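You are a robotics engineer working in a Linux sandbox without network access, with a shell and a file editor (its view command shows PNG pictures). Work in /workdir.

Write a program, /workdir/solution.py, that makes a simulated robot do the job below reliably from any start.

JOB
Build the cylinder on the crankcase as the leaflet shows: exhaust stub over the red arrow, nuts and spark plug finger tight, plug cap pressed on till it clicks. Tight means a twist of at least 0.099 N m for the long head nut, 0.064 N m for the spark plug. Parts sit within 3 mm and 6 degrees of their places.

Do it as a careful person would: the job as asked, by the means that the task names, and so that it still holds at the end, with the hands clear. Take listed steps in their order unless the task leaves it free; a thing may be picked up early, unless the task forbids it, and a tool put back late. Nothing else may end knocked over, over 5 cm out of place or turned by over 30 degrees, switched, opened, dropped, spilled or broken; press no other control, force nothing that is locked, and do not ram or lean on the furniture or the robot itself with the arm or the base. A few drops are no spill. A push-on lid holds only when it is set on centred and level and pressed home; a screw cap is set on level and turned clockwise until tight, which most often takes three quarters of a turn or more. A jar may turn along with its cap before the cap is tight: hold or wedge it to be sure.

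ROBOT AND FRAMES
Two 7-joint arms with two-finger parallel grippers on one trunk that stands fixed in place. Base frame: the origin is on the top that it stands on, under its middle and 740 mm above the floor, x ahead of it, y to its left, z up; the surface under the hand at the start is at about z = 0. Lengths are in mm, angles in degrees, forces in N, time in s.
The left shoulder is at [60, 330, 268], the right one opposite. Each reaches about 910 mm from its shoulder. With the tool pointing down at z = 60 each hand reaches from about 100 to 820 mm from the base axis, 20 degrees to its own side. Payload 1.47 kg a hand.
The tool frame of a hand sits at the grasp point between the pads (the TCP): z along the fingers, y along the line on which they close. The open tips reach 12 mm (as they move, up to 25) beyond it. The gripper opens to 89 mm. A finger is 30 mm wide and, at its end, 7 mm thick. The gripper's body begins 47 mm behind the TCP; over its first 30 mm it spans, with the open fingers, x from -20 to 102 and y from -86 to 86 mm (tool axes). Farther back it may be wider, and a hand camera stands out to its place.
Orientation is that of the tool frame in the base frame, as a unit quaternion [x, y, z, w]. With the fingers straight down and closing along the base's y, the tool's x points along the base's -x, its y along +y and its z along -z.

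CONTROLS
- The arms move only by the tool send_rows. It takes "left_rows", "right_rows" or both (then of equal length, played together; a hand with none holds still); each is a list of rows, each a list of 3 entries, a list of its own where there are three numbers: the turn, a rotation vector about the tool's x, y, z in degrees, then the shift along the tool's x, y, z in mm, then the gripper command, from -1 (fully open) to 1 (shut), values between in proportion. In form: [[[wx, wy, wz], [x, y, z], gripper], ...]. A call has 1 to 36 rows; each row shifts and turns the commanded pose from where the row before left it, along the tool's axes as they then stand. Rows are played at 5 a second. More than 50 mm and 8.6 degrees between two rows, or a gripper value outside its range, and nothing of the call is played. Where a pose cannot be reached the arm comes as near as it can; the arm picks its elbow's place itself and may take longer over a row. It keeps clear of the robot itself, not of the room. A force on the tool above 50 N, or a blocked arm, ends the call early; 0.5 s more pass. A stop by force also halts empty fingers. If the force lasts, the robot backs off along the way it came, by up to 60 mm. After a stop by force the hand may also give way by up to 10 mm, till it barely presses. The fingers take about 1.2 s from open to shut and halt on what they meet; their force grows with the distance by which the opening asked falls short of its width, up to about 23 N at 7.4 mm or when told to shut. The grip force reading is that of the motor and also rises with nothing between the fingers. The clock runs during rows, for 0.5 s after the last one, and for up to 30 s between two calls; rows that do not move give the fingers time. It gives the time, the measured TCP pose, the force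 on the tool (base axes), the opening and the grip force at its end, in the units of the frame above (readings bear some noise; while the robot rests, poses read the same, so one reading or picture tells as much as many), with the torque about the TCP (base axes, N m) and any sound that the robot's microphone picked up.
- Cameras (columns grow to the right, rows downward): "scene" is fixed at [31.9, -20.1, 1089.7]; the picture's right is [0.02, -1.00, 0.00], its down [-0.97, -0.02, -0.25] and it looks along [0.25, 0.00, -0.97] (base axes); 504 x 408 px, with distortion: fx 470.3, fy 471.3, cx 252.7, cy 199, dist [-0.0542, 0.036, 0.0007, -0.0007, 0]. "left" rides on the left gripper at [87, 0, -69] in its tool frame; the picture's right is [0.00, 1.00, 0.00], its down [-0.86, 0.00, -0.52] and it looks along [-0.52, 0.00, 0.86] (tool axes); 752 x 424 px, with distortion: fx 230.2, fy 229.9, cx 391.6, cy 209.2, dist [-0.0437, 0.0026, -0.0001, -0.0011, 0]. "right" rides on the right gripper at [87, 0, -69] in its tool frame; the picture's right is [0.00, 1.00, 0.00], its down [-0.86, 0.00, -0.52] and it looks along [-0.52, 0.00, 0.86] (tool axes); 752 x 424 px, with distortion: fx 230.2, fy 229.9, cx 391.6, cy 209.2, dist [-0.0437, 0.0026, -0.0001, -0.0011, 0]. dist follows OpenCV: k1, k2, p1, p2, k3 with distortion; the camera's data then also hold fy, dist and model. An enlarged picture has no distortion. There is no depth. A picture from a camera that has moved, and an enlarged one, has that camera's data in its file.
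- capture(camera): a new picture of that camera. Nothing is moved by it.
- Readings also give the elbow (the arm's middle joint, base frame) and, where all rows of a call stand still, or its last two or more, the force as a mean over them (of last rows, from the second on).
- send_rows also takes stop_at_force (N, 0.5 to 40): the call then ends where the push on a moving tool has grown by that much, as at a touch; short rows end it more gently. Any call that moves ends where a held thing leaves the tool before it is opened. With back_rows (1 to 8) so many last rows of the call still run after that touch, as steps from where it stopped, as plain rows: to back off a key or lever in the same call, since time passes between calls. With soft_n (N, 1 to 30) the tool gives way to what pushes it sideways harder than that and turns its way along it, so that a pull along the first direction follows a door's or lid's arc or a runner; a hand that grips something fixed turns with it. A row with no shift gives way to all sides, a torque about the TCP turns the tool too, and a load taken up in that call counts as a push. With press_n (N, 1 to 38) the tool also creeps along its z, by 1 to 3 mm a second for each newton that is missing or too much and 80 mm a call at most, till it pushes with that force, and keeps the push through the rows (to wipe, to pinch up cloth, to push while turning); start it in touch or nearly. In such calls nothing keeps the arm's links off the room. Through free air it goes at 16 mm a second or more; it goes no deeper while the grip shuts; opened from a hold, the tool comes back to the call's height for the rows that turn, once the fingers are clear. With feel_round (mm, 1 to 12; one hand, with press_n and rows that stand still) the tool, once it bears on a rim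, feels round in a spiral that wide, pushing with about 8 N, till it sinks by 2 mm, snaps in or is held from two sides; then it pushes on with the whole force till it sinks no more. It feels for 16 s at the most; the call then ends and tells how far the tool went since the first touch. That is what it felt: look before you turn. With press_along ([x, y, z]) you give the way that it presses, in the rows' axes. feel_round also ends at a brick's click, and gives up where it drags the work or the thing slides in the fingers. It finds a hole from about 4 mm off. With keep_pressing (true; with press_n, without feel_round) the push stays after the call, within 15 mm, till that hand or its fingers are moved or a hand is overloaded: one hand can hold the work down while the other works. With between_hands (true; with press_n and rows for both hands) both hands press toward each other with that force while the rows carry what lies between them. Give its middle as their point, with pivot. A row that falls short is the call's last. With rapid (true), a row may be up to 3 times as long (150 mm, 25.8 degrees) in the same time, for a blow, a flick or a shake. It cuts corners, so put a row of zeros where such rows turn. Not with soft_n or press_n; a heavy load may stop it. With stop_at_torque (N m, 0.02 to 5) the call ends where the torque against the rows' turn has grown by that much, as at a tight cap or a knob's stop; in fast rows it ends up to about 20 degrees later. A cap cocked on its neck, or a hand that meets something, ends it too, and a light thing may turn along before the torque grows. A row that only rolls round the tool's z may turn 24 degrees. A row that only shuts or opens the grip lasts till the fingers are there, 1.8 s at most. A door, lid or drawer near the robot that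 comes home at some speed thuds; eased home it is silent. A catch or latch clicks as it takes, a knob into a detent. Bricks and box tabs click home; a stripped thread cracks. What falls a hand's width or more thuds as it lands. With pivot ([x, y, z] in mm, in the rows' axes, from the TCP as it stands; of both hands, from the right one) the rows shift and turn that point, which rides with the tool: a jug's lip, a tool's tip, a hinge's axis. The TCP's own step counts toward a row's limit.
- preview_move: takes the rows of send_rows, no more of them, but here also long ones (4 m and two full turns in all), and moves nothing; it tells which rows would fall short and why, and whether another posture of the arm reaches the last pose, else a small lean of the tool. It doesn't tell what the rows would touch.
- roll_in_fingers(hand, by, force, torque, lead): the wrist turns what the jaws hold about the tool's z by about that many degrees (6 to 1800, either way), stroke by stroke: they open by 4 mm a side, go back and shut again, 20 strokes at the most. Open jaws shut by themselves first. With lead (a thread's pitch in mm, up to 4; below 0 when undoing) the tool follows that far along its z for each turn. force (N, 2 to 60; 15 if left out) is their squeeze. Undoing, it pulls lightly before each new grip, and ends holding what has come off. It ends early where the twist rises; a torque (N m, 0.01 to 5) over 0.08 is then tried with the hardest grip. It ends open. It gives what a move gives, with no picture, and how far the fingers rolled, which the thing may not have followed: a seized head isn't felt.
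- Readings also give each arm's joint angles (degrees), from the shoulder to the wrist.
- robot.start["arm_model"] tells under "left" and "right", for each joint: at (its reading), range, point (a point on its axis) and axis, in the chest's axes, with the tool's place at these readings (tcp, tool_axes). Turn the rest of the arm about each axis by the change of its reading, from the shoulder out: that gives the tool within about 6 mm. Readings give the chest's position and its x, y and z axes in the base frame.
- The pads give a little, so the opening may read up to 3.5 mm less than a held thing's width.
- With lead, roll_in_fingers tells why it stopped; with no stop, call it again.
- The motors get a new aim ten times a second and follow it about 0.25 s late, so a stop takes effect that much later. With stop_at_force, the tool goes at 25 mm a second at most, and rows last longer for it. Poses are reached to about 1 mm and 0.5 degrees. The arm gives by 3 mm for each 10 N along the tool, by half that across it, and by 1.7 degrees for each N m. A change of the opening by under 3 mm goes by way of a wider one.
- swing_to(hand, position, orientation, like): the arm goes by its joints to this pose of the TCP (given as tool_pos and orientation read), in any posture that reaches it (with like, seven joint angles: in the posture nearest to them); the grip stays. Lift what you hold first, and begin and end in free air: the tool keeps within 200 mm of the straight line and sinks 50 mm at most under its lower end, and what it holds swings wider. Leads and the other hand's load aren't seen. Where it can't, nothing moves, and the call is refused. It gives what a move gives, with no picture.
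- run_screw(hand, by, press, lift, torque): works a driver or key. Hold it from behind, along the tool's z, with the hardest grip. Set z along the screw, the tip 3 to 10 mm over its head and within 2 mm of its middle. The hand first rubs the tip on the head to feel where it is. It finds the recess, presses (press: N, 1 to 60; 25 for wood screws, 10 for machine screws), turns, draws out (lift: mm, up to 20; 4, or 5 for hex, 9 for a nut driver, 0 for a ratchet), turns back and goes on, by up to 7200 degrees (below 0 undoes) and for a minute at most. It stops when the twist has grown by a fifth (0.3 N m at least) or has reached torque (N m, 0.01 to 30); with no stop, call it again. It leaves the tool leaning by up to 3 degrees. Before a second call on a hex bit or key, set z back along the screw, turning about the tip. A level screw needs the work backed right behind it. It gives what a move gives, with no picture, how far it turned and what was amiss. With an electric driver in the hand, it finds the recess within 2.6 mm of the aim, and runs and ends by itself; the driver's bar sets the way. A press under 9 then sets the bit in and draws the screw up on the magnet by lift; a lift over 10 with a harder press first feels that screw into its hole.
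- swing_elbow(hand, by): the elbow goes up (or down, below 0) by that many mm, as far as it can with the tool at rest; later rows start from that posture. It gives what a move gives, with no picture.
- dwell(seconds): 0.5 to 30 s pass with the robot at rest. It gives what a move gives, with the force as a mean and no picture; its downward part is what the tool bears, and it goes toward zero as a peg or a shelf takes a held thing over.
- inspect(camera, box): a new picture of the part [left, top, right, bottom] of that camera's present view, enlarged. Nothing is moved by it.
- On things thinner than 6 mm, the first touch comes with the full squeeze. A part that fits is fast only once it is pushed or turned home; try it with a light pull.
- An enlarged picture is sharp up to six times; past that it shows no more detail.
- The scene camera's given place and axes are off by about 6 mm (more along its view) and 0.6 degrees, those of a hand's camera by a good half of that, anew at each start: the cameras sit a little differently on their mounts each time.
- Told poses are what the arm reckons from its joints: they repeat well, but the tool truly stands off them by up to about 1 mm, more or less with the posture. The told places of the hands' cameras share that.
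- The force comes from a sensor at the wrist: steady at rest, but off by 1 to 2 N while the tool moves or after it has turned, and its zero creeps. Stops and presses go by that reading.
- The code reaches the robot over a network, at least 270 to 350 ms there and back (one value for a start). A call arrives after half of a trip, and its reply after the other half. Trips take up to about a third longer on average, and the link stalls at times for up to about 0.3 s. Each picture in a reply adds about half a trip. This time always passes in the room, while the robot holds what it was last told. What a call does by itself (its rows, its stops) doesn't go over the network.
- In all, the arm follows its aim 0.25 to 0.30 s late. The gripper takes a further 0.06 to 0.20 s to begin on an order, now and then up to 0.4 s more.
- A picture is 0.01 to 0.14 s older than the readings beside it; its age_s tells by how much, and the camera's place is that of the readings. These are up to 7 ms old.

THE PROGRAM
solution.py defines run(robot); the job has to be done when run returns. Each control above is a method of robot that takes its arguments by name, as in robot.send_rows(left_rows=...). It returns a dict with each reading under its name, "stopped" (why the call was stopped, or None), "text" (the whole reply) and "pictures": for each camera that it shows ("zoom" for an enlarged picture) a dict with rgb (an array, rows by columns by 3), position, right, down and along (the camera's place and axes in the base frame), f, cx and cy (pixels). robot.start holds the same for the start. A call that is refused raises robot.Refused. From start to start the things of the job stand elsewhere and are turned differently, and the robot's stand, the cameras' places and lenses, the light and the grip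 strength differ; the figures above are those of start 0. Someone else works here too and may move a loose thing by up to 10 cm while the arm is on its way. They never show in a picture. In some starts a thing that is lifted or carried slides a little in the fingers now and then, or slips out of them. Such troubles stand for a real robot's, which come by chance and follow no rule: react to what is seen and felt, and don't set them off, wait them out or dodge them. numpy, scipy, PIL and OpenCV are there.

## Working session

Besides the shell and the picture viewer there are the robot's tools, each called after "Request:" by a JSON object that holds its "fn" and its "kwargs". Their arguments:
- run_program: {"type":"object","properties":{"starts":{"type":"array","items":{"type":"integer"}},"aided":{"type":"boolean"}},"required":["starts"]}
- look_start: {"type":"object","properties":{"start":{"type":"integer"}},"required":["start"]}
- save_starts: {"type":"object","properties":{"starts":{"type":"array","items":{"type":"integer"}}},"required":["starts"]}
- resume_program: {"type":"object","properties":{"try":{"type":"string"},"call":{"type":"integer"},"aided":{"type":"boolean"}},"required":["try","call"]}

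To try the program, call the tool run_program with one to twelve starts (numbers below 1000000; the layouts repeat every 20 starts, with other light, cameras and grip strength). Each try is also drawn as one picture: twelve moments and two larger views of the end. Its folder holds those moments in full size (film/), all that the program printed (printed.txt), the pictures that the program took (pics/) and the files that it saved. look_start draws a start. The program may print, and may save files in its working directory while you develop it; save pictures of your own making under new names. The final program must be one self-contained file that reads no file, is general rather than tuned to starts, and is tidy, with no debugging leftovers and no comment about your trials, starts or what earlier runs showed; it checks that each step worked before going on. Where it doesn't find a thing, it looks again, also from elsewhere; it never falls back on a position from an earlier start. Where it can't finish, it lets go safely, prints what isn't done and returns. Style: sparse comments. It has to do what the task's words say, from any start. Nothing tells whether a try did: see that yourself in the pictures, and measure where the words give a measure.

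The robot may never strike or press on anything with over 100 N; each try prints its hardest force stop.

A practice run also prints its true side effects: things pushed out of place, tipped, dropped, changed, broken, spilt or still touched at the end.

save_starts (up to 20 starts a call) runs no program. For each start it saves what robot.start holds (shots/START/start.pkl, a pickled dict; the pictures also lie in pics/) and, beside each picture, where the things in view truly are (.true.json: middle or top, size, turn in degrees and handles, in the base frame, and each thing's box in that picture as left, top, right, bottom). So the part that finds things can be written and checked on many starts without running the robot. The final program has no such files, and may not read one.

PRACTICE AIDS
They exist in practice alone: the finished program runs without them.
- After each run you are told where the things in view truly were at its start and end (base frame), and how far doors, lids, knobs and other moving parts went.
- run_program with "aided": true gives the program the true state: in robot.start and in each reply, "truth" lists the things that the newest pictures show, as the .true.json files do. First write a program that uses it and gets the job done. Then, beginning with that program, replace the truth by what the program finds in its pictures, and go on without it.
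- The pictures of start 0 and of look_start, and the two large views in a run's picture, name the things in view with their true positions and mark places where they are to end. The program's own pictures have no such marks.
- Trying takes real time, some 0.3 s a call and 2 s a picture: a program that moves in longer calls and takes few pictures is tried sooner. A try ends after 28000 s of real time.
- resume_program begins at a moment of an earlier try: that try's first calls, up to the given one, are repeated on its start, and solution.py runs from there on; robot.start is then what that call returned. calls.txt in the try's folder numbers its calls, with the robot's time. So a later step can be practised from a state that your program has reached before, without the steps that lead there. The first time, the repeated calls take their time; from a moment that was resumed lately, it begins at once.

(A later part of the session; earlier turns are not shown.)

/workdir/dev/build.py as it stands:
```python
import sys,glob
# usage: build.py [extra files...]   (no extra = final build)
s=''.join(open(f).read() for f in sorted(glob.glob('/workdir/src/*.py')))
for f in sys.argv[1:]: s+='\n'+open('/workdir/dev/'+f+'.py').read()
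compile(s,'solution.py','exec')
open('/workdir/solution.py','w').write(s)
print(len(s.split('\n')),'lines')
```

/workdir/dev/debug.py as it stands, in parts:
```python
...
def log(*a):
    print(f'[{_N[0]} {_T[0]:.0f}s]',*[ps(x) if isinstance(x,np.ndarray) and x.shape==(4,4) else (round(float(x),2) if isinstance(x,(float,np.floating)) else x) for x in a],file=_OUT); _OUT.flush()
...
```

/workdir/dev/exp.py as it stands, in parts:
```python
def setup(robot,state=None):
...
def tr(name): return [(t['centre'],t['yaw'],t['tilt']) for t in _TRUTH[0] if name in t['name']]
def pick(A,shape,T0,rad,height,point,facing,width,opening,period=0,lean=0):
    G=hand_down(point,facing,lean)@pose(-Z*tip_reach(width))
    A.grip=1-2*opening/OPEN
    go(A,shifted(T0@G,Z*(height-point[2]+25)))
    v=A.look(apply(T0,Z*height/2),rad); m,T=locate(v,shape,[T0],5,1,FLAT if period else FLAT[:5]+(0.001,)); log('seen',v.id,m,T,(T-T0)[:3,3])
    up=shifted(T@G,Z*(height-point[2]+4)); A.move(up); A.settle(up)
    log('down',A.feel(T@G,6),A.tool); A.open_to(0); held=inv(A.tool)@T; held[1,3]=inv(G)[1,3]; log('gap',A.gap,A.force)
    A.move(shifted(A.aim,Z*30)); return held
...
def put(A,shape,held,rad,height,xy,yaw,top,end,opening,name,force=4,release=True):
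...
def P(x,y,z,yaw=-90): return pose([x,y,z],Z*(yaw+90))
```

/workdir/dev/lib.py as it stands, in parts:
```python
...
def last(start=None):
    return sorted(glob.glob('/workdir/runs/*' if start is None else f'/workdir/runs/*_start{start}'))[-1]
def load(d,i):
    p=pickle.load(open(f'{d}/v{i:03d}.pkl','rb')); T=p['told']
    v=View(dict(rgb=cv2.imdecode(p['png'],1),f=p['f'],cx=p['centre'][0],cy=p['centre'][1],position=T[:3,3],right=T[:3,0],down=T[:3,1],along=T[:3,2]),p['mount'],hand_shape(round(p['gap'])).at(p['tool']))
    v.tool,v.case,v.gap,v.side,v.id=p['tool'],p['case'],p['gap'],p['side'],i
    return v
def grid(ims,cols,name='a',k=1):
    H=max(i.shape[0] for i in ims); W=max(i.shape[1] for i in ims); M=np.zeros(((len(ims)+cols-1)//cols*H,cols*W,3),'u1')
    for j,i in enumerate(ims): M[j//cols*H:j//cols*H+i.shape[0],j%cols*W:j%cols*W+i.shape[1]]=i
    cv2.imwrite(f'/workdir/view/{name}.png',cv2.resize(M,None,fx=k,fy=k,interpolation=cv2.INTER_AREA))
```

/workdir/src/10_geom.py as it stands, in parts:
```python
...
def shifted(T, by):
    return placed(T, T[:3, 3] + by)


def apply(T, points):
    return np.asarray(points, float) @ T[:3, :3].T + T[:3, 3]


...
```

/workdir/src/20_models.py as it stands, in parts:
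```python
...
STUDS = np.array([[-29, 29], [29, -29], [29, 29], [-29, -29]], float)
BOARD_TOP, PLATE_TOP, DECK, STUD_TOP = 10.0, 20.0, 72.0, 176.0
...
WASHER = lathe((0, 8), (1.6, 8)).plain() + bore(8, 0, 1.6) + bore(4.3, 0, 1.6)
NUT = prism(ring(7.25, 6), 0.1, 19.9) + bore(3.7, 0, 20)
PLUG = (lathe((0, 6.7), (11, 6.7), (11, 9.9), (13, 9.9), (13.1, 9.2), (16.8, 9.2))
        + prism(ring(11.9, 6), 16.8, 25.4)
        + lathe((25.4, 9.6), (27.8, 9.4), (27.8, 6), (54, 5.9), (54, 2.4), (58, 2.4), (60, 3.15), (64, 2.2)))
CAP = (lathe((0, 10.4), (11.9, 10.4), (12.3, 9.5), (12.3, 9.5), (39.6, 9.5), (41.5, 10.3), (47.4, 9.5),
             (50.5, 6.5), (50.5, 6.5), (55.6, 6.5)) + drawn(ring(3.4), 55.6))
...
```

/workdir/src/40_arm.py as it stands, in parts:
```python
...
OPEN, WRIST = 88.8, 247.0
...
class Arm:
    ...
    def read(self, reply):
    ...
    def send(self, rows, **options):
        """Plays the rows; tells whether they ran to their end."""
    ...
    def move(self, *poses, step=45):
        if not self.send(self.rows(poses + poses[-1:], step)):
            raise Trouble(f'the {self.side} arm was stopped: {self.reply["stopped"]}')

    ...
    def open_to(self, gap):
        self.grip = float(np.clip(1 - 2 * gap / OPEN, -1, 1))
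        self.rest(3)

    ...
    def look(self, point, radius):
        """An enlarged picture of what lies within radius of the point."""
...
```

View /workdir/view/a.png

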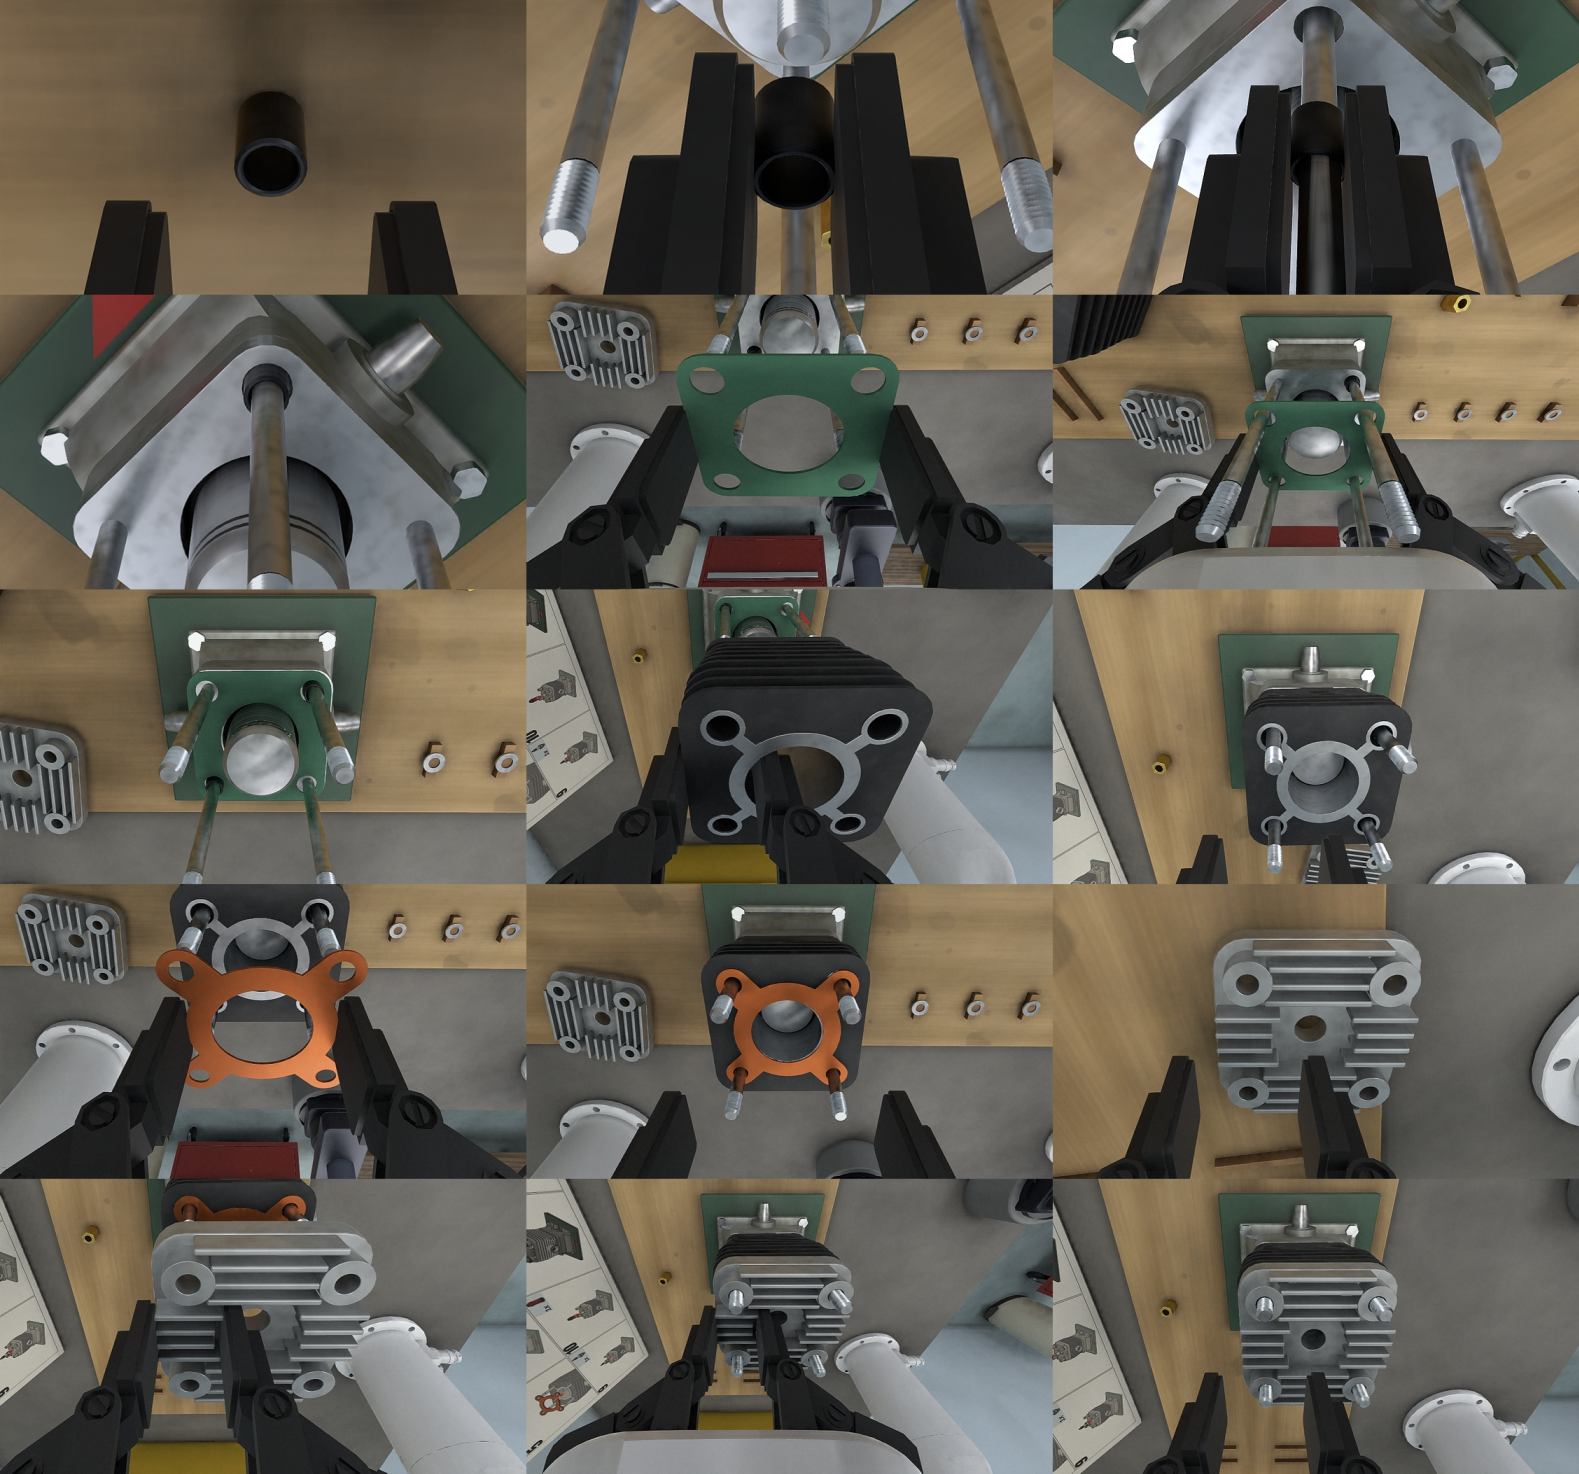

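```bash
cd /workdir && cp runs/009_start4/state.py dev/state4.py && cat > dev/e2.py <<'E'
def run(robot):
    setup(robot,STATE)
    log(R.joints); R.read(RB.swing_elbow(hand='right',by=200)); R.aim=R.tool; log(R.joints)
    for k,y in enumerate((-40,-95,-150,-205)):
        h=pick(R,WASHER,P(260,y,17),18,1.6,[0,0,-1.5],0,16,28)
        put(R,WASHER,h,18,1.6,STUDS[k],0,STUD_TOP,163,22,'washer')
    h=pick(R,NUT,P(382,-33,10,76),18,20,[0,0,9],180,13,27,60)
    put(R,NUT,h,18,20,STUDS[0],180,STUD_TOP,163,22,'nut',release=False)
    log(R.look(apply(R.case,[*STUDS[0],180]),25).id,tr('nut'))
    for i in range(2):
        R.read(RB.roll_in_fingers(hand='right',by=360 if i==0 else 1800,lead=1.25,torque=0.13)); R.aim=R.tool; log(R.tool,R.joints,R.gap)
        log(R.look(apply(R.case,[*STUDS[0],180]),25).id,tr('nut'))
E
python3 dev/build.py debug exp state4 e2
```

```text
705 lines
```

Request:
{"fn": "resume_program", "kwargs": {"try": "009_start4", "call": 152, "aided": true}}

```text
start 4: the program ran to its end; ended at 548 s after 123 calls; force stops 0; side effects: none; picture: runs/010_start4/film.png
truly, at the start (base frame, mm): green base gasket middle [283.0, 395.0, 18.0], turned -90.0 degrees; black cylinder barrel middle [409.0, 276.0, 43.0], turned 47.0 degrees; copper head gasket middle [410.0, 395.0, 18.0], turned -90.0 degrees; cylinder head middle [248.0, 275.0, 22.0], turned -100.0 degrees; hollow dowel middle [351.0, -136.0, 17.0], turned -59.0 degrees; hollow dowel middle [172.0, -22.0, 7.0], turned -8.0 degrees; head washer middle [260.0, -40.0, 18.0], turned -90.0 degrees; head washer middle [260.0, -95.0, 18.0], turned -90.0 degrees; head washer middle [260.0, -150.0, 18.0], turned -90.0 degrees; head washer middle [260.0, -205.0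, 18.0], turned -90.0 degrees; long head nut middle [437.0, 132.0, 20.0], turned -112.0 degrees; long head nut middle [382.0, -33.0, 20.0], turned 76.0 degrees; long head nut middle [381.0, -192.0, 20.0], turned 28.0 degrees; long head nut middle [432.0, -17.0, 20.0], turned 104.0 degrees; spark plug middle [419.0, -98.0, 42.0], turned -147.0 degrees; red plug cap middle [424.0, -273.0, 38.0], turned -168.0 degrees
truly, at the end (base frame, mm): green base gasket middle [299.0, 91.0, 73.0], turned -90.0 degrees; black cylinder barrel middle [293.0, 90.0, 106.0], turned -89.0 degrees; copper head gasket middle [300.0, 90.0, 140.0], turned -90.0 degrees; cylinder head middle [300.0, 90.0, 152.0], turned -90.0 degrees; hollow dowel middle [271.0, 119.0, 72.0], turned 108.0 degrees; hollow dowel middle [329.0, 61.0, 72.0], turned -52.0 degrees; head washer middle [271.0, 119.0, 165.0], turned -90.0 degrees; head washer middle [328.0, 61.0, 165.0], turned -89.0 degrees; head washer middle [328.0, 119.0, 165.0], turned -90.0 degrees; head washer middle [271.0, 61.0, 165.0], turned -95.0 degrees; long head nut middle [437.0, 132.0, 20.0], turned -112.0 degrees; long head nut middle [271.0, 119.0, 178.0], turned -172.0 degrees; long head nut middle [381.0, -192.0, 20.0], turned 28.0 degrees; long head nut middle [432.0, -17.0, 20.0], turned 104.0 degrees; spark plug middle [419.0, -98.0, 42.0], turned -147.0 degrees; red plug cap middle [424.0, -273.0, 38.0], turned -168.0 degrees
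```

```bash
cd /workdir; d=$(ls -d runs/* | tail -1); sed 's/the force on the tool changed.*got/touch/' $d/out.txt | cut -c1-420; tail -3 $d/calls.txt; cat $d/printed.txt
```

```text
[0 0s] [-36.4 -33.3   5.4 128.4   2.8  84.9 -31.9]
[1 284s]   > swing_elbow right {'hand': 'right', 'by': 200} ['right hand out of reach, approached as far as the arm can: row 1'] [329.3, -479.2, 340.5] [0.3, -0.2, -0.3] [0.02, 0.03, 0.0] 17.2
[1 284s] [-36.4 -33.3   5.4 128.4   2.8  84.9 -31.9]
[3 290s] seen 1 1.0 [259.91 -39.57  17.  ] yaw 0.0 tilt 0.0 [-0.09  0.43 -0.  ]
[9 298s] down True [259.9 -39.2  39.8] yaw 0.1 tilt 179.6
[10 300s] gap 16.0 [ 0.06 -0.22  0.33]
[13 305s]   free [-0.36 -0.02  0.18] [-0.62 -0.26  0.15] 0.88
[13 305s]   inhand 2 [-0.19 -0.02 -0.  ] [-0.46 -0.09  0.  ] 0.87 16.0
[20 315s]   > send_rows right {'stop_at_force': 4} ["stopped in row 5 (right hand): touch"] [271.7, 119.0, 189.8] [-0.1, -0.1, 0.7] [0.0, 0.03, 0.0] 16.0
[21 316s] washer in False [-28.18  29.24 166.8 ] yaw 0.2 tilt 0.3 [-0.23  0.    0.28]
[22 316s] 3 [([272.0, 119.0, 168.0], -90.0, 0), ([260.0, -95.0, 18.0], -90.0, 0), ([260.0, -150.0, 18.0], -90.0, 0), ([260.0, -205.0, 18.0], -90.0, 0)]
[26 322s] 4 [([271.0, 119.0, 165.0], -90.0, 0), ([260.0, -95.0, 18.0], -90.0, 0), ([260.0, -150.0, 18.0], -90.0, 0), ([260.0, -205.0, 18.0], -90.0, 0)] [-40.6 -34.   91.2 109.8  35.7  72.4  38.8]
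[28 326s] seen 5 1.0 [259.76 -94.69  17.  ] yaw 0.0 tilt 0.0 [-0.24  0.31  0.  ]
[35 335s] down True [260.3 -93.6  40.8] yaw -0.3 tilt 179.5
[36 337s] gap 16.0 [-0.15 -0.11  0.5 ]
[39 342s]   free [ 0.06 -0.04  0.11] [-0.29 -0.35  0.03] 0.84
[39 342s]   inhand 6 [ 0.18 -0.04 -0.  ] [-0.2  -0.22 -0.01] 0.84 16.0
[46 352s]   > send_rows right {'stop_at_force': 4} ["stopped in row 4 (right hand): touch"] [329.3, 61.2, 189.6] [-0.2, 0.0, 0.2] [-0.02, -0.02, -0.01] 16.0
[47 353s] washer in False [ 29.49 -28.61 165.8 ] yaw 0.2 tilt 0.0 [-0.22  0.03 -0.01]
[48 353s] 7 [([271.0, 119.0, 165.0], -90.0, 0), ([329.0, 62.0, 167.0], -90.0, 0), ([260.0, -150.0, 18.0], -90.0, 0), ([260.0, -205.0, 18.0], -90.0, 0)]
[52 359s] 8 [([271.0, 119.0, 165.0], -90.0, 0), ([329.0, 61.0, 165.0], -89.0, 0), ([260.0, -150.0, 18.0], -90.0, 0), ([260.0, -205.0, 18.0], -90.0, 0)] [-41.4 -23.6  88.2 115.4  25.2  67.   36.8]
[54 363s] seen 9 1.0 [ 259.57 -149.62   17.  ] yaw 0.0 tilt 0.0 [-0.43  0.38  0.  ]
[61 372s] down True [ 259.2 -149.5   40.6] yaw -0.3 tilt 180.0
[62 374s] gap 16.0 [0.16 0.09 0.2 ]
[65 380s]   free [-0.25 -0.25  0.35] [ 0.22 -0.43  0.31] 0.86
[65 380s]   inhand 10 [ 0.09 -0.24  0.  ] [ 0.16 -0.1   0.02] 0.86 16.0
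[68 385s]   > send_rows right {'stop_at_force': 4} ["stopped in row 4 (right hand): touch"] [327.9, 119.0, 189.7] [-0.6, -0.6, 0.8] [0.05, -0.07, 0.0] 16.0
[69 386s] washer in False [ 28.81  29.15 165.9 ] yaw 0.2 tilt 0.4 [-0.32  0.01  0.26]
[70 386s] 11 [([271.0, 119.0, 165.0], -90.0, 0), ([329.0, 61.0, 165.0], -89.0, 0), ([329.0, 119.0, 166.0], -90.0, 0), ([260.0, -205.0, 18.0], -90.0, 0)]
[74 392s] 12 [([271.0, 119.0, 165.0], -90.0, 0), ([329.0, 61.0, 165.0], -89.0, 0), ([329.0, 119.0, 165.0], -90.0, 0), ([260.0, -205.0, 18.0], -90.0, 0)] [-57.8 -29.4 104.5 103.1  29.4  71.7  39. ]
[76 396s] seen 13 1.0 [ 259.65 -204.46   17.  ] yaw 0.0 tilt 0.0 [-0.35  0.54 -0.  ]
[83 406s] down True [ 259.6 -204.9   40.8] yaw -0.2 tilt 179.7
[84 408s] gap 16.0 [-0.03  0.21  0.27]
[87 414s]   free [-0.18 -0.28  0.75] [ 0.63 -0.41 -0.02] 0.91
[87 414s]   inhand 14 [ 0.56 -0.28  0.  ] [ 0.47  0.23 -0.02] 0.9 16.0
[94 424s]   > send_rows right {'stop_at_force': 4} ["stopped in row 4 (right hand): touch"] [270.5, 61.3, 189.5] [0.8, -0.3, 0.8] [0.03, 0.02, 0.01] 16.0
[95 425s] washer in False [-28.69 -28.86 165.6 ] yaw -0.1 tilt 0.2 [ 1.8  -0.75  0.43]
[96 425s] 15 [([271.0, 119.0, 165.0], -90.0, 0), ([329.0, 61.0, 165.0], -89.0, 0), ([329.0, 119.0, 165.0], -90.0, 0), ([270.0, 61.0, 166.0], -90.0, 0)]
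[100 430s] 16 [([271.0, 119.0, 165.0], -90.0, 0), ([328.0, 61.0, 165.0], -89.0, 0), ([329.0, 119.0, 165.0], -90.0, 0), ([271.0, 62.0, 165.0], -95.0, 0)] [-15.3 -14.7  72.4 121.3  15.   64.8  50.5]
[102 434s] seen 17 0.74 [382.03 -33.24  10.  ] yaw 165.4 tilt 0.0 [ 0.03 -0.24  0.  ]
[109 444s] down True [382.2 -33.4  43.8] yaw -14.5 tilt 179.7
[110 446s] gap 12.7 [ 0.09  0.13 -0.11]
[113 451s]   free [-1.01 -0.31  1.33] [-0.19  0.45  1.01] 0.74
[113 451s]   inhand 18 [ 0.01 -0.27  0.  ] [-0.47 -0.8  -0.79] 0.67 12.7
[117 457s]   > send_rows right {'stop_at_force': 4} ["stopped in row 4 (right hand): touch"] [271.6, 118.5, 206.9] [0.6, -0.1, 0.5] [0.0, 0.0, 0.01] 12.7
[118 459s] nut in False [-28.22  28.96 173.  ] yaw 180.0 tilt 0.0 [ 2.15  1.59 -0.7 ]
[119 459s] 19 [([437.0, 132.0, 20.0], -112.0, 0), ([271.0, 119.0, 183.0], 89.0, 0), ([381.0, -192.0, 20.0], 28.0, 0), ([432.0, -17.0, 20.0], 104.0, 0)]
[120 486s]   > roll_in_fingers right {'hand': 'right', 'by': 360, 'lead': 1.25, 'torque': 0.13} ['fingers rolled: 360.0', 'strokes: 3'] [271.1, 118.2, 204.9] [0.2, 0.0, 0.0] [0.0, 0.04, 0.0] 21.1
[120 486s] [271.1 118.2 204.9] yaw -1.3 tilt 179.1 [ 15.8   8.6  51.3 114.4  -8.   59.5  72. ] 21.1
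[121 486s] 20 [([437.0, 132.0, 20.0], -112.0, 0), ([271.0, 119.0, 182.0], 89.0, 0), ([381.0, -192.0, 20.0], 28.0, 0), ([432.0, -17.0, 20.0], 104.0, 0)]
[122 547s]   > roll_in_fingers right {'hand': 'right', 'by': 1800, 'lead': 1.25, 'torque': 0.13} ['fingers rolled: 980.0', 'strokes: 6'] [271.1, 118.5, 200.3] [0.2, -0.7, -0.3] [0.11, 0.04, 0.01] 21.1
[122 547s] [271.1 118.5 200.3] yaw -81.7 tilt 179.6 [ 38.3   6.9  27.7 114.3  -4.   59.3 149.6] 21.1
[123 547s] 21 [([437.0, 132.0, 20.0], -112.0, 0), ([271.0, 119.0, 178.0], -172.0, 0), ([381.0, -192.0, 20.0], 28.0, 0), ([432.0, -17.0, 20.0], 104.0, 0)]
273 486.6 s inspect
274 547.1 s roll_in_fingers
275 547.4 s inspect
```

```bash
cd /workdir
python3 - <<'E'
exec(open('/workdir/dev/state4.py').read()); print(STATE['start']['arm_model']['right']['range'])
E
cat > dev/e3.py <<'E'
def roll(A,torque,n=4):
    for i in range(n):
        t=_time.time()
        r=A.read(RB.roll_in_fingers(hand=A.side,by=1800,lead=1.25,torque=torque)); A.aim=A.tool; A.grip=1-2*A.gap/OPEN; log(A.tool,A.joints,A.gap,_time.time()-t,{k:v for k,v in r.items() if not k.startswith(('left','right','text','chest'))})
        if len([l for l in r['text'].split('\n') if not l.startswith(('left_','right_','chest','time'))])>2 or r['stopped']: break
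def run(robot):
    setup(robot,STATE); R.grip=1-2*R.gap/OPEN
    roll(R,0.13,3)
    log(R.look(apply(R.case,[*STUDS[0],180]),25).id,tr('nut'))
    R.move(shifted(R.aim,Z*30))
    h=pick(R,NUT,P(432,-17,10,104),18,20,[0,0,9],180,13,27,60)
    put(R,NUT,h,18,20,STUDS[1],180+55+140,STUD_TOP,163,22,'nut',release=False)
    t=_time.time()
    for i in range(9):
        ok=R.send([[[0,0,23.07],[0,0,1.25*23.07/360],1]]*13,stop_at_torque=0.06); log('stroke',ok,R.tool,R.force,R.reply['right_wrist_torque'],R.gap,R.joints)
        if not ok: break
        g=1-2*21/OPEN
        R.send([[[0,0,0],[0,0,0],g]]+[[[0,0,-23.07],[0,0,0],g]]*13+[[[0,0,0],[0,0,0],g],[[0,0,0],[0,0,0],1]]); log('back',R.tool,R.force,R.reply['right_wrist_torque'],R.gap,R.joints)
    log(R.look(apply(R.case,[*STUDS[1],180]),25).id,tr('nut'),_time.time()-t)
    for i in range(3):
        R.send([[[0,0,1],[0,0,0],1]]*3+[[[0,0,0],[0,0,0],1]]*2); log('more',R.tool,R.force,R.reply['right_wrist_torque'],R.gap)
    R.open_to(21); log(R.reply['right_wrist_torque']); roll(R,0.13,1)
    log(R.look(apply(R.case,[*STUDS[1],180]),25).id,tr('nut'))
    R.move(shifted(R.aim,Z*30))
    h=pick(R,PLUG,P(419,-98,10,-147),42,64,[0,0,33],60,12,30,60)
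    put(R,PLUG,h,42,64,(0,0),0,164,140,22,'spark',release=False)
    log(R.look(apply(R.case,[0,0,180]),45).id,tr('spark'))
    roll(R,0.09,4)
    log(R.look(apply(R.case,[0,0,180]),45).id,tr('spark'))
    R.move(shifted(R.aim,Z*50))
    h=pick(R,CAP,P(424,-273,10),42,56,[0,0,24],0,19.6,36)
    h=put(R,CAP,h,42,56,(0,0),0,206,160,22,'cap',release=False)
    log(R.look(apply(R.case,[0,0,200]),45).id,tr('cap'))
    for i in range(8):
        ok=R.send([[[0,0,0],[0,0,1],1]]*2+[[[0,0,0],[0,0,0],1]]); log(R.tool,R.force)
        if R.force[2]>30: break
    log(R.look(apply(R.case,[0,0,200]),45).id,tr('cap'))
    R.open_to(30); R.move(shifted(R.aim,Z*50)); log(R.look(apply(R.case,[0,0,200]),45).id,tr('cap'))
E
python3 dev/build.py debug exp state4 e3
```

```text
[[-175.0, 175.0], [-116.0, 118.0], [-175.0, 175.0], [-3.0, 181.0], [-175.0, 175.0], [-95.0, 178.0], [-175.0, 175.0]]
731 lines
```

Request:
{"fn": "resume_program", "kwargs": {"try": "010_start4", "call": 275, "aided": true}}

```text
start 4: the program ran to its end; ended at 938 s after 103 calls; force stops 0; side effects: none; picture: runs/011_start4/film.png
truly, at the start (base frame, mm): green base gasket middle [283.0, 395.0, 18.0], turned -90.0 degrees; black cylinder barrel middle [409.0, 276.0, 43.0], turned 47.0 degrees; copper head gasket middle [410.0, 395.0, 18.0], turned -90.0 degrees; cylinder head middle [248.0, 275.0, 22.0], turned -100.0 degrees; hollow dowel middle [351.0, -136.0, 17.0], turned -59.0 degrees; hollow dowel middle [172.0, -22.0, 7.0], turned -8.0 degrees; head washer middle [260.0, -40.0, 18.0], turned -90.0 degrees; head washer middle [260.0, -95.0, 18.0], turned -90.0 degrees; head washer middle [260.0, -150.0, 18.0], turned -90.0 degrees; head washer middle [260.0,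 -205.0, 18.0], turned -90.0 degrees; long head nut middle [437.0, 132.0, 20.0], turned -112.0 degrees; long head nut middle [382.0, -33.0, 20.0], turned 76.0 degrees; long head nut middle [381.0, -192.0, 20.0], turned 28.0 degrees; long head nut middle [432.0, -17.0, 20.0], turned 104.0 degrees; spark plug middle [419.0, -98.0, 42.0], turned -147.0 degrees; red plug cap middle [424.0, -273.0, 38.0], turned -168.0 degrees
truly, at the end (base frame, mm): black cylinder barrel middle [293.0, 90.0, 106.0], turned -89.0 degrees; cylinder head middle [300.0, 90.0, 152.0], turned -90.0 degrees; head washer middle [271.0, 120.0, 165.0], turned -90.0 degrees; head washer middle [329.0, 61.0, 165.0], turned -90.0 degrees; head washer middle [329.0, 119.0, 165.0], turned -90.0 degrees; head washer middle [271.0, 62.0, 165.0], turned -95.0 degrees; long head nut middle [437.0, 132.0, 20.0], turned -112.0 degrees; long head nut middle [271.0, 119.0, 176.0], turned -174.0 degrees; long head nut middle [381.0, -192.0, 20.0], turned 28.0 degrees; long head nut middle [329.0, 61.0, 176.0], turned 80.0 degrees; spark plug middle [300.0, 90.0, 173.0], turned -85.0 degrees; red plug cap middle [300.0, 90.0, 197.0], turned -168.0 degrees; crankcase stand middle [300.0, 90.0, 93.0], turned -90.0 degrees; cylinder parts board middle [345.0, 90.0, 12.0], turned -90.0 degrees; cylinder leaflet middle [624.0, 122.0, 133.0], turned -88.0 degrees; brown shorts middle [366.0, 716.0, 38.0], its own corners (two of the hem, then the upper outer ends) [[376.0, 762.0, 5.0], [246.0, 753.0, 5.0], [248.0, 648.0, 10.0], [396.0, 623.0, 6.0]], the middle of its top edge [290.0, 696.0, 5.0], 18% lying open
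```

```bash
cd /workdir; d=$(ls -d runs/* | tail -1); sed 's/the force on the tool changed.*got/touch/' $d/out.txt | cut -c1-420; tail -3 $d/calls.txt; cat $d/printed.txt
```

```text
[1 604s]   > roll_in_fingers right {'hand': 'right', 'by': 1800, 'lead': 1.25, 'torque': 0.13} ['fingers rolled: 671.0', 'strokes: 6', 'stopped: the twist at the wrist rose to the torque asked for'] [271.2, 118.4, 196.6] [0.1, -0.4, -0.2] [0.07, 0.02, 0.0] 21.1
[1 604s] [271.2 118.4 196.6] yaw -24.2 tilt 179.3 [ 38.5   7.2  27.5 114.6  -4.6  58.8  92.5] 21.1 261.54 {'stopped': 'the twist at the wrist rose to the torque asked for', 'time': 604.2, 'fingers rolled': 671.0, 'strokes': 6, 'truth': [{'name': 'green base gasket', 'centre': [299.0, 91.0, 73.0], 'size': [80.0, 80.0, 1.0], 'yaw': -90.0, 'tilt': 0, 'foot_top_z': [72.0, 73.0]}, {'name': 'black cylinder barrel', 'centre
[2 604s] 1 [([437.0, 132.0, 20.0], -112.0, 0), ([271.0, 119.0, 176.0], -175.0, 0), ([381.0, -192.0, 20.0], 28.0, 0), ([432.0, -17.0, 20.0], 104.0, 0)]
[5 610s] seen 2 0.75 [431.93 -16.88  10.  ] yaw -164.9 tilt 0.0 [-0.07  0.12 -0.  ]
[12 620s] down True [431.2 -16.6  43. ] yaw 15.1 tilt 179.7
[13 622s] gap 12.7 [0.02 0.21 0.06]
[16 630s]   free [-0.42  0.99  1.44] [ 0.3  -0.47  1.59] 0.83
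[16 630s]   inhand 3 [0.72 1.1  0.  ] [ 0.25 -1.22  0.86] 0.65 12.7
[23 640s]   > send_rows right {'stop_at_force': 4} ["stopped in row 3 (right hand): touch"] [330.5, 60.6, 208.2] [-1.1, 0.5, -0.5] [0.05, 0.1, 0.0] 12.7
[24 641s] nut in False [ 29.5  -28.94 175.23] yaw 15.0 tilt 0.5 [ 0.2  -0.21 -0.13]
[25 644s] stroke True [330.3  60.5 207.6] yaw -104.5 tilt 178.7 [-1.   4.3 -0.4] [-0.27, 0.08, -0.01] 12.7 [ 36.1   2.7  19.  117.3   0.4  60.7 159.3]
[26 649s] back [331.   60.7 207.5] yaw -164.2 tilt 178.6 [-0.35  1.49  0.14] [0.01, -0.07, 0.0] 12.7 [  27.7    3.3   27.6  116.7   -0.5   61.2 -140.2]
[27 653s] stroke True [329.8  61.5 206.4] yaw -104.6 tilt 178.8 [-0.1  5.8 -0.3] [-0.19, 0.01, 0.0] 13.2 [ 34.5   3.   20.8 117.2   0.   60.6 159.9]
[28 658s] back [331.   60.7 205.9] yaw -164.4 tilt 178.7 [ 0.22  1.06 -0.45] [0.0, 0.06, -0.01] 12.7 [  26.     3.3   29.3  117.1   -0.8   60.7 -139.8]
[29 661s] stroke True [330.1  61.3 204.7] yaw -104.4 tilt 178.8 [-0.9  5.9  0. ] [-0.27, 0.06, -0.01] 13.2 [ 33.5   3.   21.8 117.5  -0.1  60.2 159.7]
[30 667s] back [330.9  60.6 205. ] yaw -164.2 tilt 178.7 [-0.09  0.8   0.23] [0.07, -0.06, 0.01] 12.7 [  24.7    3.4   30.7  117.2   -0.8   60.6 -140.1]
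[31 670s] stroke True [330.   61.2 203.9] yaw -104.3 tilt 178.7 [-0.4  6.  -0.2] [-0.28, -0.07, -0.02] 13.2 [ 32.8   3.1  22.4 117.5   0.   60.1 159.5]
[32 676s] back [330.6  60.6 203.3] yaw -164.6 tilt 178.7 [ 0.16  0.85 -0.31] [-0.04, 0.05, 0.01] 12.7 [  24.     3.4   31.4  117.5   -0.9   60.2 -139.6]
[33 679s] stroke True [330.   60.8 202.2] yaw -104.4 tilt 178.8 [-2.3  2.5 -0.1] [-0.24, -0.11, 0.0] 13.2 [ 32.6   3.4  22.7 117.4  -0.3  60.2 159.8]
[34 684s] back [330.4  60.4 202. ] yaw -164.1 tilt 178.5 [-0.21  0.97 -0.02] [0.04, -0.06, 0.0] 12.7 [  23.6    3.8   31.9  117.3   -1.1   60.4 -139.9]
[35 688s] stroke True [330.1  60.8 200.9] yaw -104.4 tilt 178.6 [-1.5  3.   0. ] [-0.26, 0.02, -0.01] 13.2 [ 32.5   3.5  22.8 117.6  -0.3  60.  159.9]
[36 693s] back [330.7  60.6 201.4] yaw -164.3 tilt 178.7 [0.04 0.91 0.64] [-0.02, -0.02, 0.01] 12.7 [  23.5    3.7   32.   117.6   -1.1   60.  -139.7]
[37 696s] stroke True [330.1  61.  200. ] yaw -104.2 tilt 178.9 [ 1.4  5.9 -0.2] [-0.17, -0.01, -0.03] 13.2 [ 32.6   3.3  22.7 118.   -0.3  59.5 159.7]
[38 702s] back [330.7  60.2 199.9] yaw -164.6 tilt 178.6 [ 0.18  0.15 -0.2 ] [0.04, 0.01, 0.01] 12.7 [  23.1    3.8   32.3  117.7   -1.    59.8 -139.5]
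[39 705s]   > send_rows right {'stop_at_torque': 0.06} ['stopped in row 13 (right hand): the torque grew by the amount asked; the commanded pose is now the measured one'] [329.6, 60.4, 199.0] [0.6, 2.6, -0.3] [-0.4, 0.17, -0.06] 13.2
[39 705s] stroke False [329.6  60.4 199. ] yaw -52.4 tilt 178.9 [ 0.6  2.6 -0.3] [-0.4, 0.17, -0.06] 13.2 [ 31.    3.4  24.4 118.1  -0.5  59.4 108. ]
[40 705s] 4 [([437.0, 132.0, 20.0], -112.0, 0), ([271.0, 119.0, 176.0], -174.0, 0), ([381.0, -192.0, 20.0], 28.0, 0), ([329.0, 61.0, 176.0], 97.0, 0)] 263.88
[41 708s] more [329.6  60.3 199. ] yaw -55.0 tilt 178.9 [ 0.99  2.74 -0.2 ] [-0.48, 0.13, 0.02] 12.7
[42 710s] more [329.6  60.4 198.9] yaw -58.0 tilt 178.9 [0.95 2.64 0.21] [-0.49, 0.06, 0.03] 13.2
[43 712s] more [329.6  60.4 198.9] yaw -61.0 tilt 178.9 [0.83 2.53 0.2 ] [-0.44, 0.06, 0.03] 13.2
[44 713s] [-0.51, 0.04, -0.02]
[45 725s]   > roll_in_fingers right {'hand': 'right', 'by': 1800, 'lead': 1.25, 'torque': 0.13} ['fingers rolled: 2.0', 'strokes: 2', 'stopped: the twist at the wrist rose to the torque asked for'] [329.6, 60.4, 198.6] [0.8, 2.8, 0.1] [-0.48, 0.06, -0.02] 21.1
[45 725s] [329.6  60.4 198.6] yaw -69.1 tilt 179.2 [ 31.5   3.1  24.  118.6  -0.6  58.8 124.9] 21.1 35.47 {'stopped': 'the twist at the wrist rose to the torque asked for', 'time': 725.0, 'fingers rolled': 2.0, 'strokes': 2, 'truth': [{'name': 'green base gasket', 'centre': [300.0, 91.0, 73.0], 'size': [80.0, 80.0, 1.0], 'yaw': -90.0, 'tilt': 0, 'foot_top_z': [72.0, 73.0]}, {'name': 'black cylinder barrel', 'centre':
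[46 725s] 5 [([437.0, 132.0, 20.0], -112.0, 0), ([271.0, 119.0, 176.0], -174.0, 0), ([381.0, -192.0, 20.0], 28.0, 0), ([329.0, 61.0, 176.0], 80.0, 0)]
[49 731s] seen 6 0.68 [418.73 -98.16  10.  ] yaw -55.8 tilt 0.0 [-0.27 -0.16 -0.  ]
[56 742s] down True [419.  -98.1  67.4] yaw 4.2 tilt 179.8
[57 744s] gap 12.0 [-0.12 -0.47  0.35]
[60 749s]   free [ 1.18 -0.42 -0.25] [-0.69 -0.31  2.07] 0.56
[60 749s]   inhand 7 [ 1.09 -0.43  0.  ] [-0.68 -0.11  0.56] 0.55 12.0
[67 760s]   > send_rows right {'stop_at_force': 4} ["stopped in row 7 (right hand): touch"] [300.7, 89.1, 205.2] [0.6, 0.8, 0.9] [-0.05, 0.01, 0.0] 12.0
[68 761s] spark in False [  0.87   0.18 147.6 ] yaw 0.2 tilt 0.3 [ 2.49  1.85 -0.23]
[69 761s] 8 [([300.0, 89.0, 180.0], -90.0, 0)]
[70 823s]   > roll_in_fingers right {'hand': 'right', 'by': 1800, 'lead': 1.25, 'torque': 0.09} ['fingers rolled: 1050.0', 'strokes: 7'] [300.2, 88.6, 201.3] [-0.5, -0.3, 0.1] [0.05, -0.06, 0.0] 18.8
[70 823s] [300.2  88.6 201.3] yaw -89.4 tilt 179.6 [ 37.1   4.1  23.5 117.1  -1.8  58.8 150.9] 18.8 184.62 {'stopped': None, 'time': 822.9, 'fingers rolled': 1050.0, 'strokes': 7, 'truth': [{'name': 'green base gasket', 'centre': [299.0, 90.0, 73.0], 'size': [80.0, 80.0, 1.0], 'yaw': -90.0, 'tilt': 0, 'foot_top_z': [72.0, 73.0]}, {'name': 'black cylinder barrel', 'centre': [293.0, 90.0, 106.0], 'size': [90.0, 106.0, 
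[71 888s]   > roll_in_fingers right {'hand': 'right', 'by': 1800, 'lead': 1.25, 'torque': 0.09} ['fingers rolled: 724.0', 'strokes: 7', 'stopped: the twist at the wrist rose to the torque asked for'] [300.5, 88.8, 198.2] [-0.1, 0.2, 0.3] [-0.03, -0.01, 0.0] 18.8
[71 888s] [300.5  88.8 198.2] yaw 62.1 tilt 178.9 [ 30.7   4.1  29.9 118.1  -2.2  57.4  -0.3] 18.8 195.65 {'stopped': 'the twist at the wrist rose to the torque asked for', 'time': 888.0, 'fingers rolled': 724.0, 'strokes': 7, 'truth': [{'name': 'green base gasket', 'centre': [299.0, 90.0, 73.0], 'size': [80.0, 80.0, 1.0], 'yaw': -90.0, 'tilt': 0, 'foot_top_z': [72.0, 73.0]}, {'name': 'black cylinder barrel', 'centre
[72 888s] 9 [([300.0, 89.0, 173.0], -85.0, 0)]
[75 894s] seen 10 0.89 [ 423.59 -272.86   10.  ] yaw 0.0 tilt 0.0 [-0.41  0.14 -0.  ]
[82 905s] down True [ 423.4 -272.8   58.7] yaw -0.3 tilt 179.9
[83 908s] gap 19.6 [0.08 0.05 0.09]
[86 913s]   free [-0.37 -0.24  0.43] [-0.3  -0.15  0.11] 0.71
[86 913s]   inhand 11 [-0.13 -0.25  0.  ] [-0.29 -0.47  0.02] 0.7 19.6
[89 920s]   > send_rows right {'stop_at_force': 4} ["stopped in row 12 (right hand): touch"] [299.5, 89.3, 218.1] [-0.2, -0.8, 1.1] [-0.06, 0.04, -0.01] 19.6
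[90 921s] cap in False [  0.4   -0.12 169.3 ] yaw 0.1 tilt 0.1 [-0.22 -0.71  0.91]
[91 921s] 12 [([300.0, 90.0, 198.0], -168.0, 0)]
[92 923s] [299.6  89.4 218. ] yaw -0.5 tilt 179.4 [-0.8 -1.6  4.5]
[93 924s] [299.7  89.5 217.9] yaw -0.5 tilt 179.4 [-1.5 -3.   8.2]
[94 926s]   > send_rows right {} ['heard: snap'] [299.6, 88.9, 217.2] [-2.6, -5.3, 10.8] [-0.26, 0.14, 0.0] 19.6
[94 926s] [299.6  88.9 217.2] yaw -0.5 tilt 179.5 [-2.6 -5.3 10.8]
[95 927s] [299.6  88.9 217.2] yaw -0.5 tilt 179.5 [-3.4 -5.8 13.7]
[96 929s] [299.7  89.  217.1] yaw -0.5 tilt 179.3 [-4.3 -7.7 17.4]
[97 930s] [299.8  89.2 216.8] yaw -0.6 tilt 179.2 [-5.2 -9.5 20.7]
[98 932s] [300.7  89.5 214.4] yaw -0.6 tilt 179.2 [-4.2 -8.4 19.7]
[99 933s] [300.7  89.7 214.3] yaw -0.6 tilt 179.2 [ -4.5 -10.7  23.2]
[100 933s] 13 [([300.0, 90.0, 196.0], -168.0, 0)]
[103 937s] 14 [([300.0, 90.0, 197.0], -168.0, 0)]
376 935.8 s send_rows
377 937.2 s send_rows
378 937.6 s inspect
```

```bash
cd /workdir
python3 - <<'E'
exec(open('dev/lib.py').read())
d=last(); d0='runs/010_start4'
grid([load(d0,i).rgb.astype('u1')[:,:,::-1] for i in (2,4,17)]+[load(d,i).rgb.astype('u1')[:,:,::-1] for i in (3,5,6,7,8,9,10,11,14)],3,'a',0.7)
E
cat runs/011_start4/calls.txt | sed -n '1,5p'; ls runs/011_start4 | grep -v pkl; uptime
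```

```text
1 3.6 s swing_to
2 7.7 s swing_to
3 10.1 s send_rows
4 13.6 s send_rows
5 14.8 s send_rows
calls.txt
film
film.png
out.txt
pics
printed.txt
solution.py
 01:52:01 up  1:38,  0 users,  load average: 0.00, 0.00, 0.00
```

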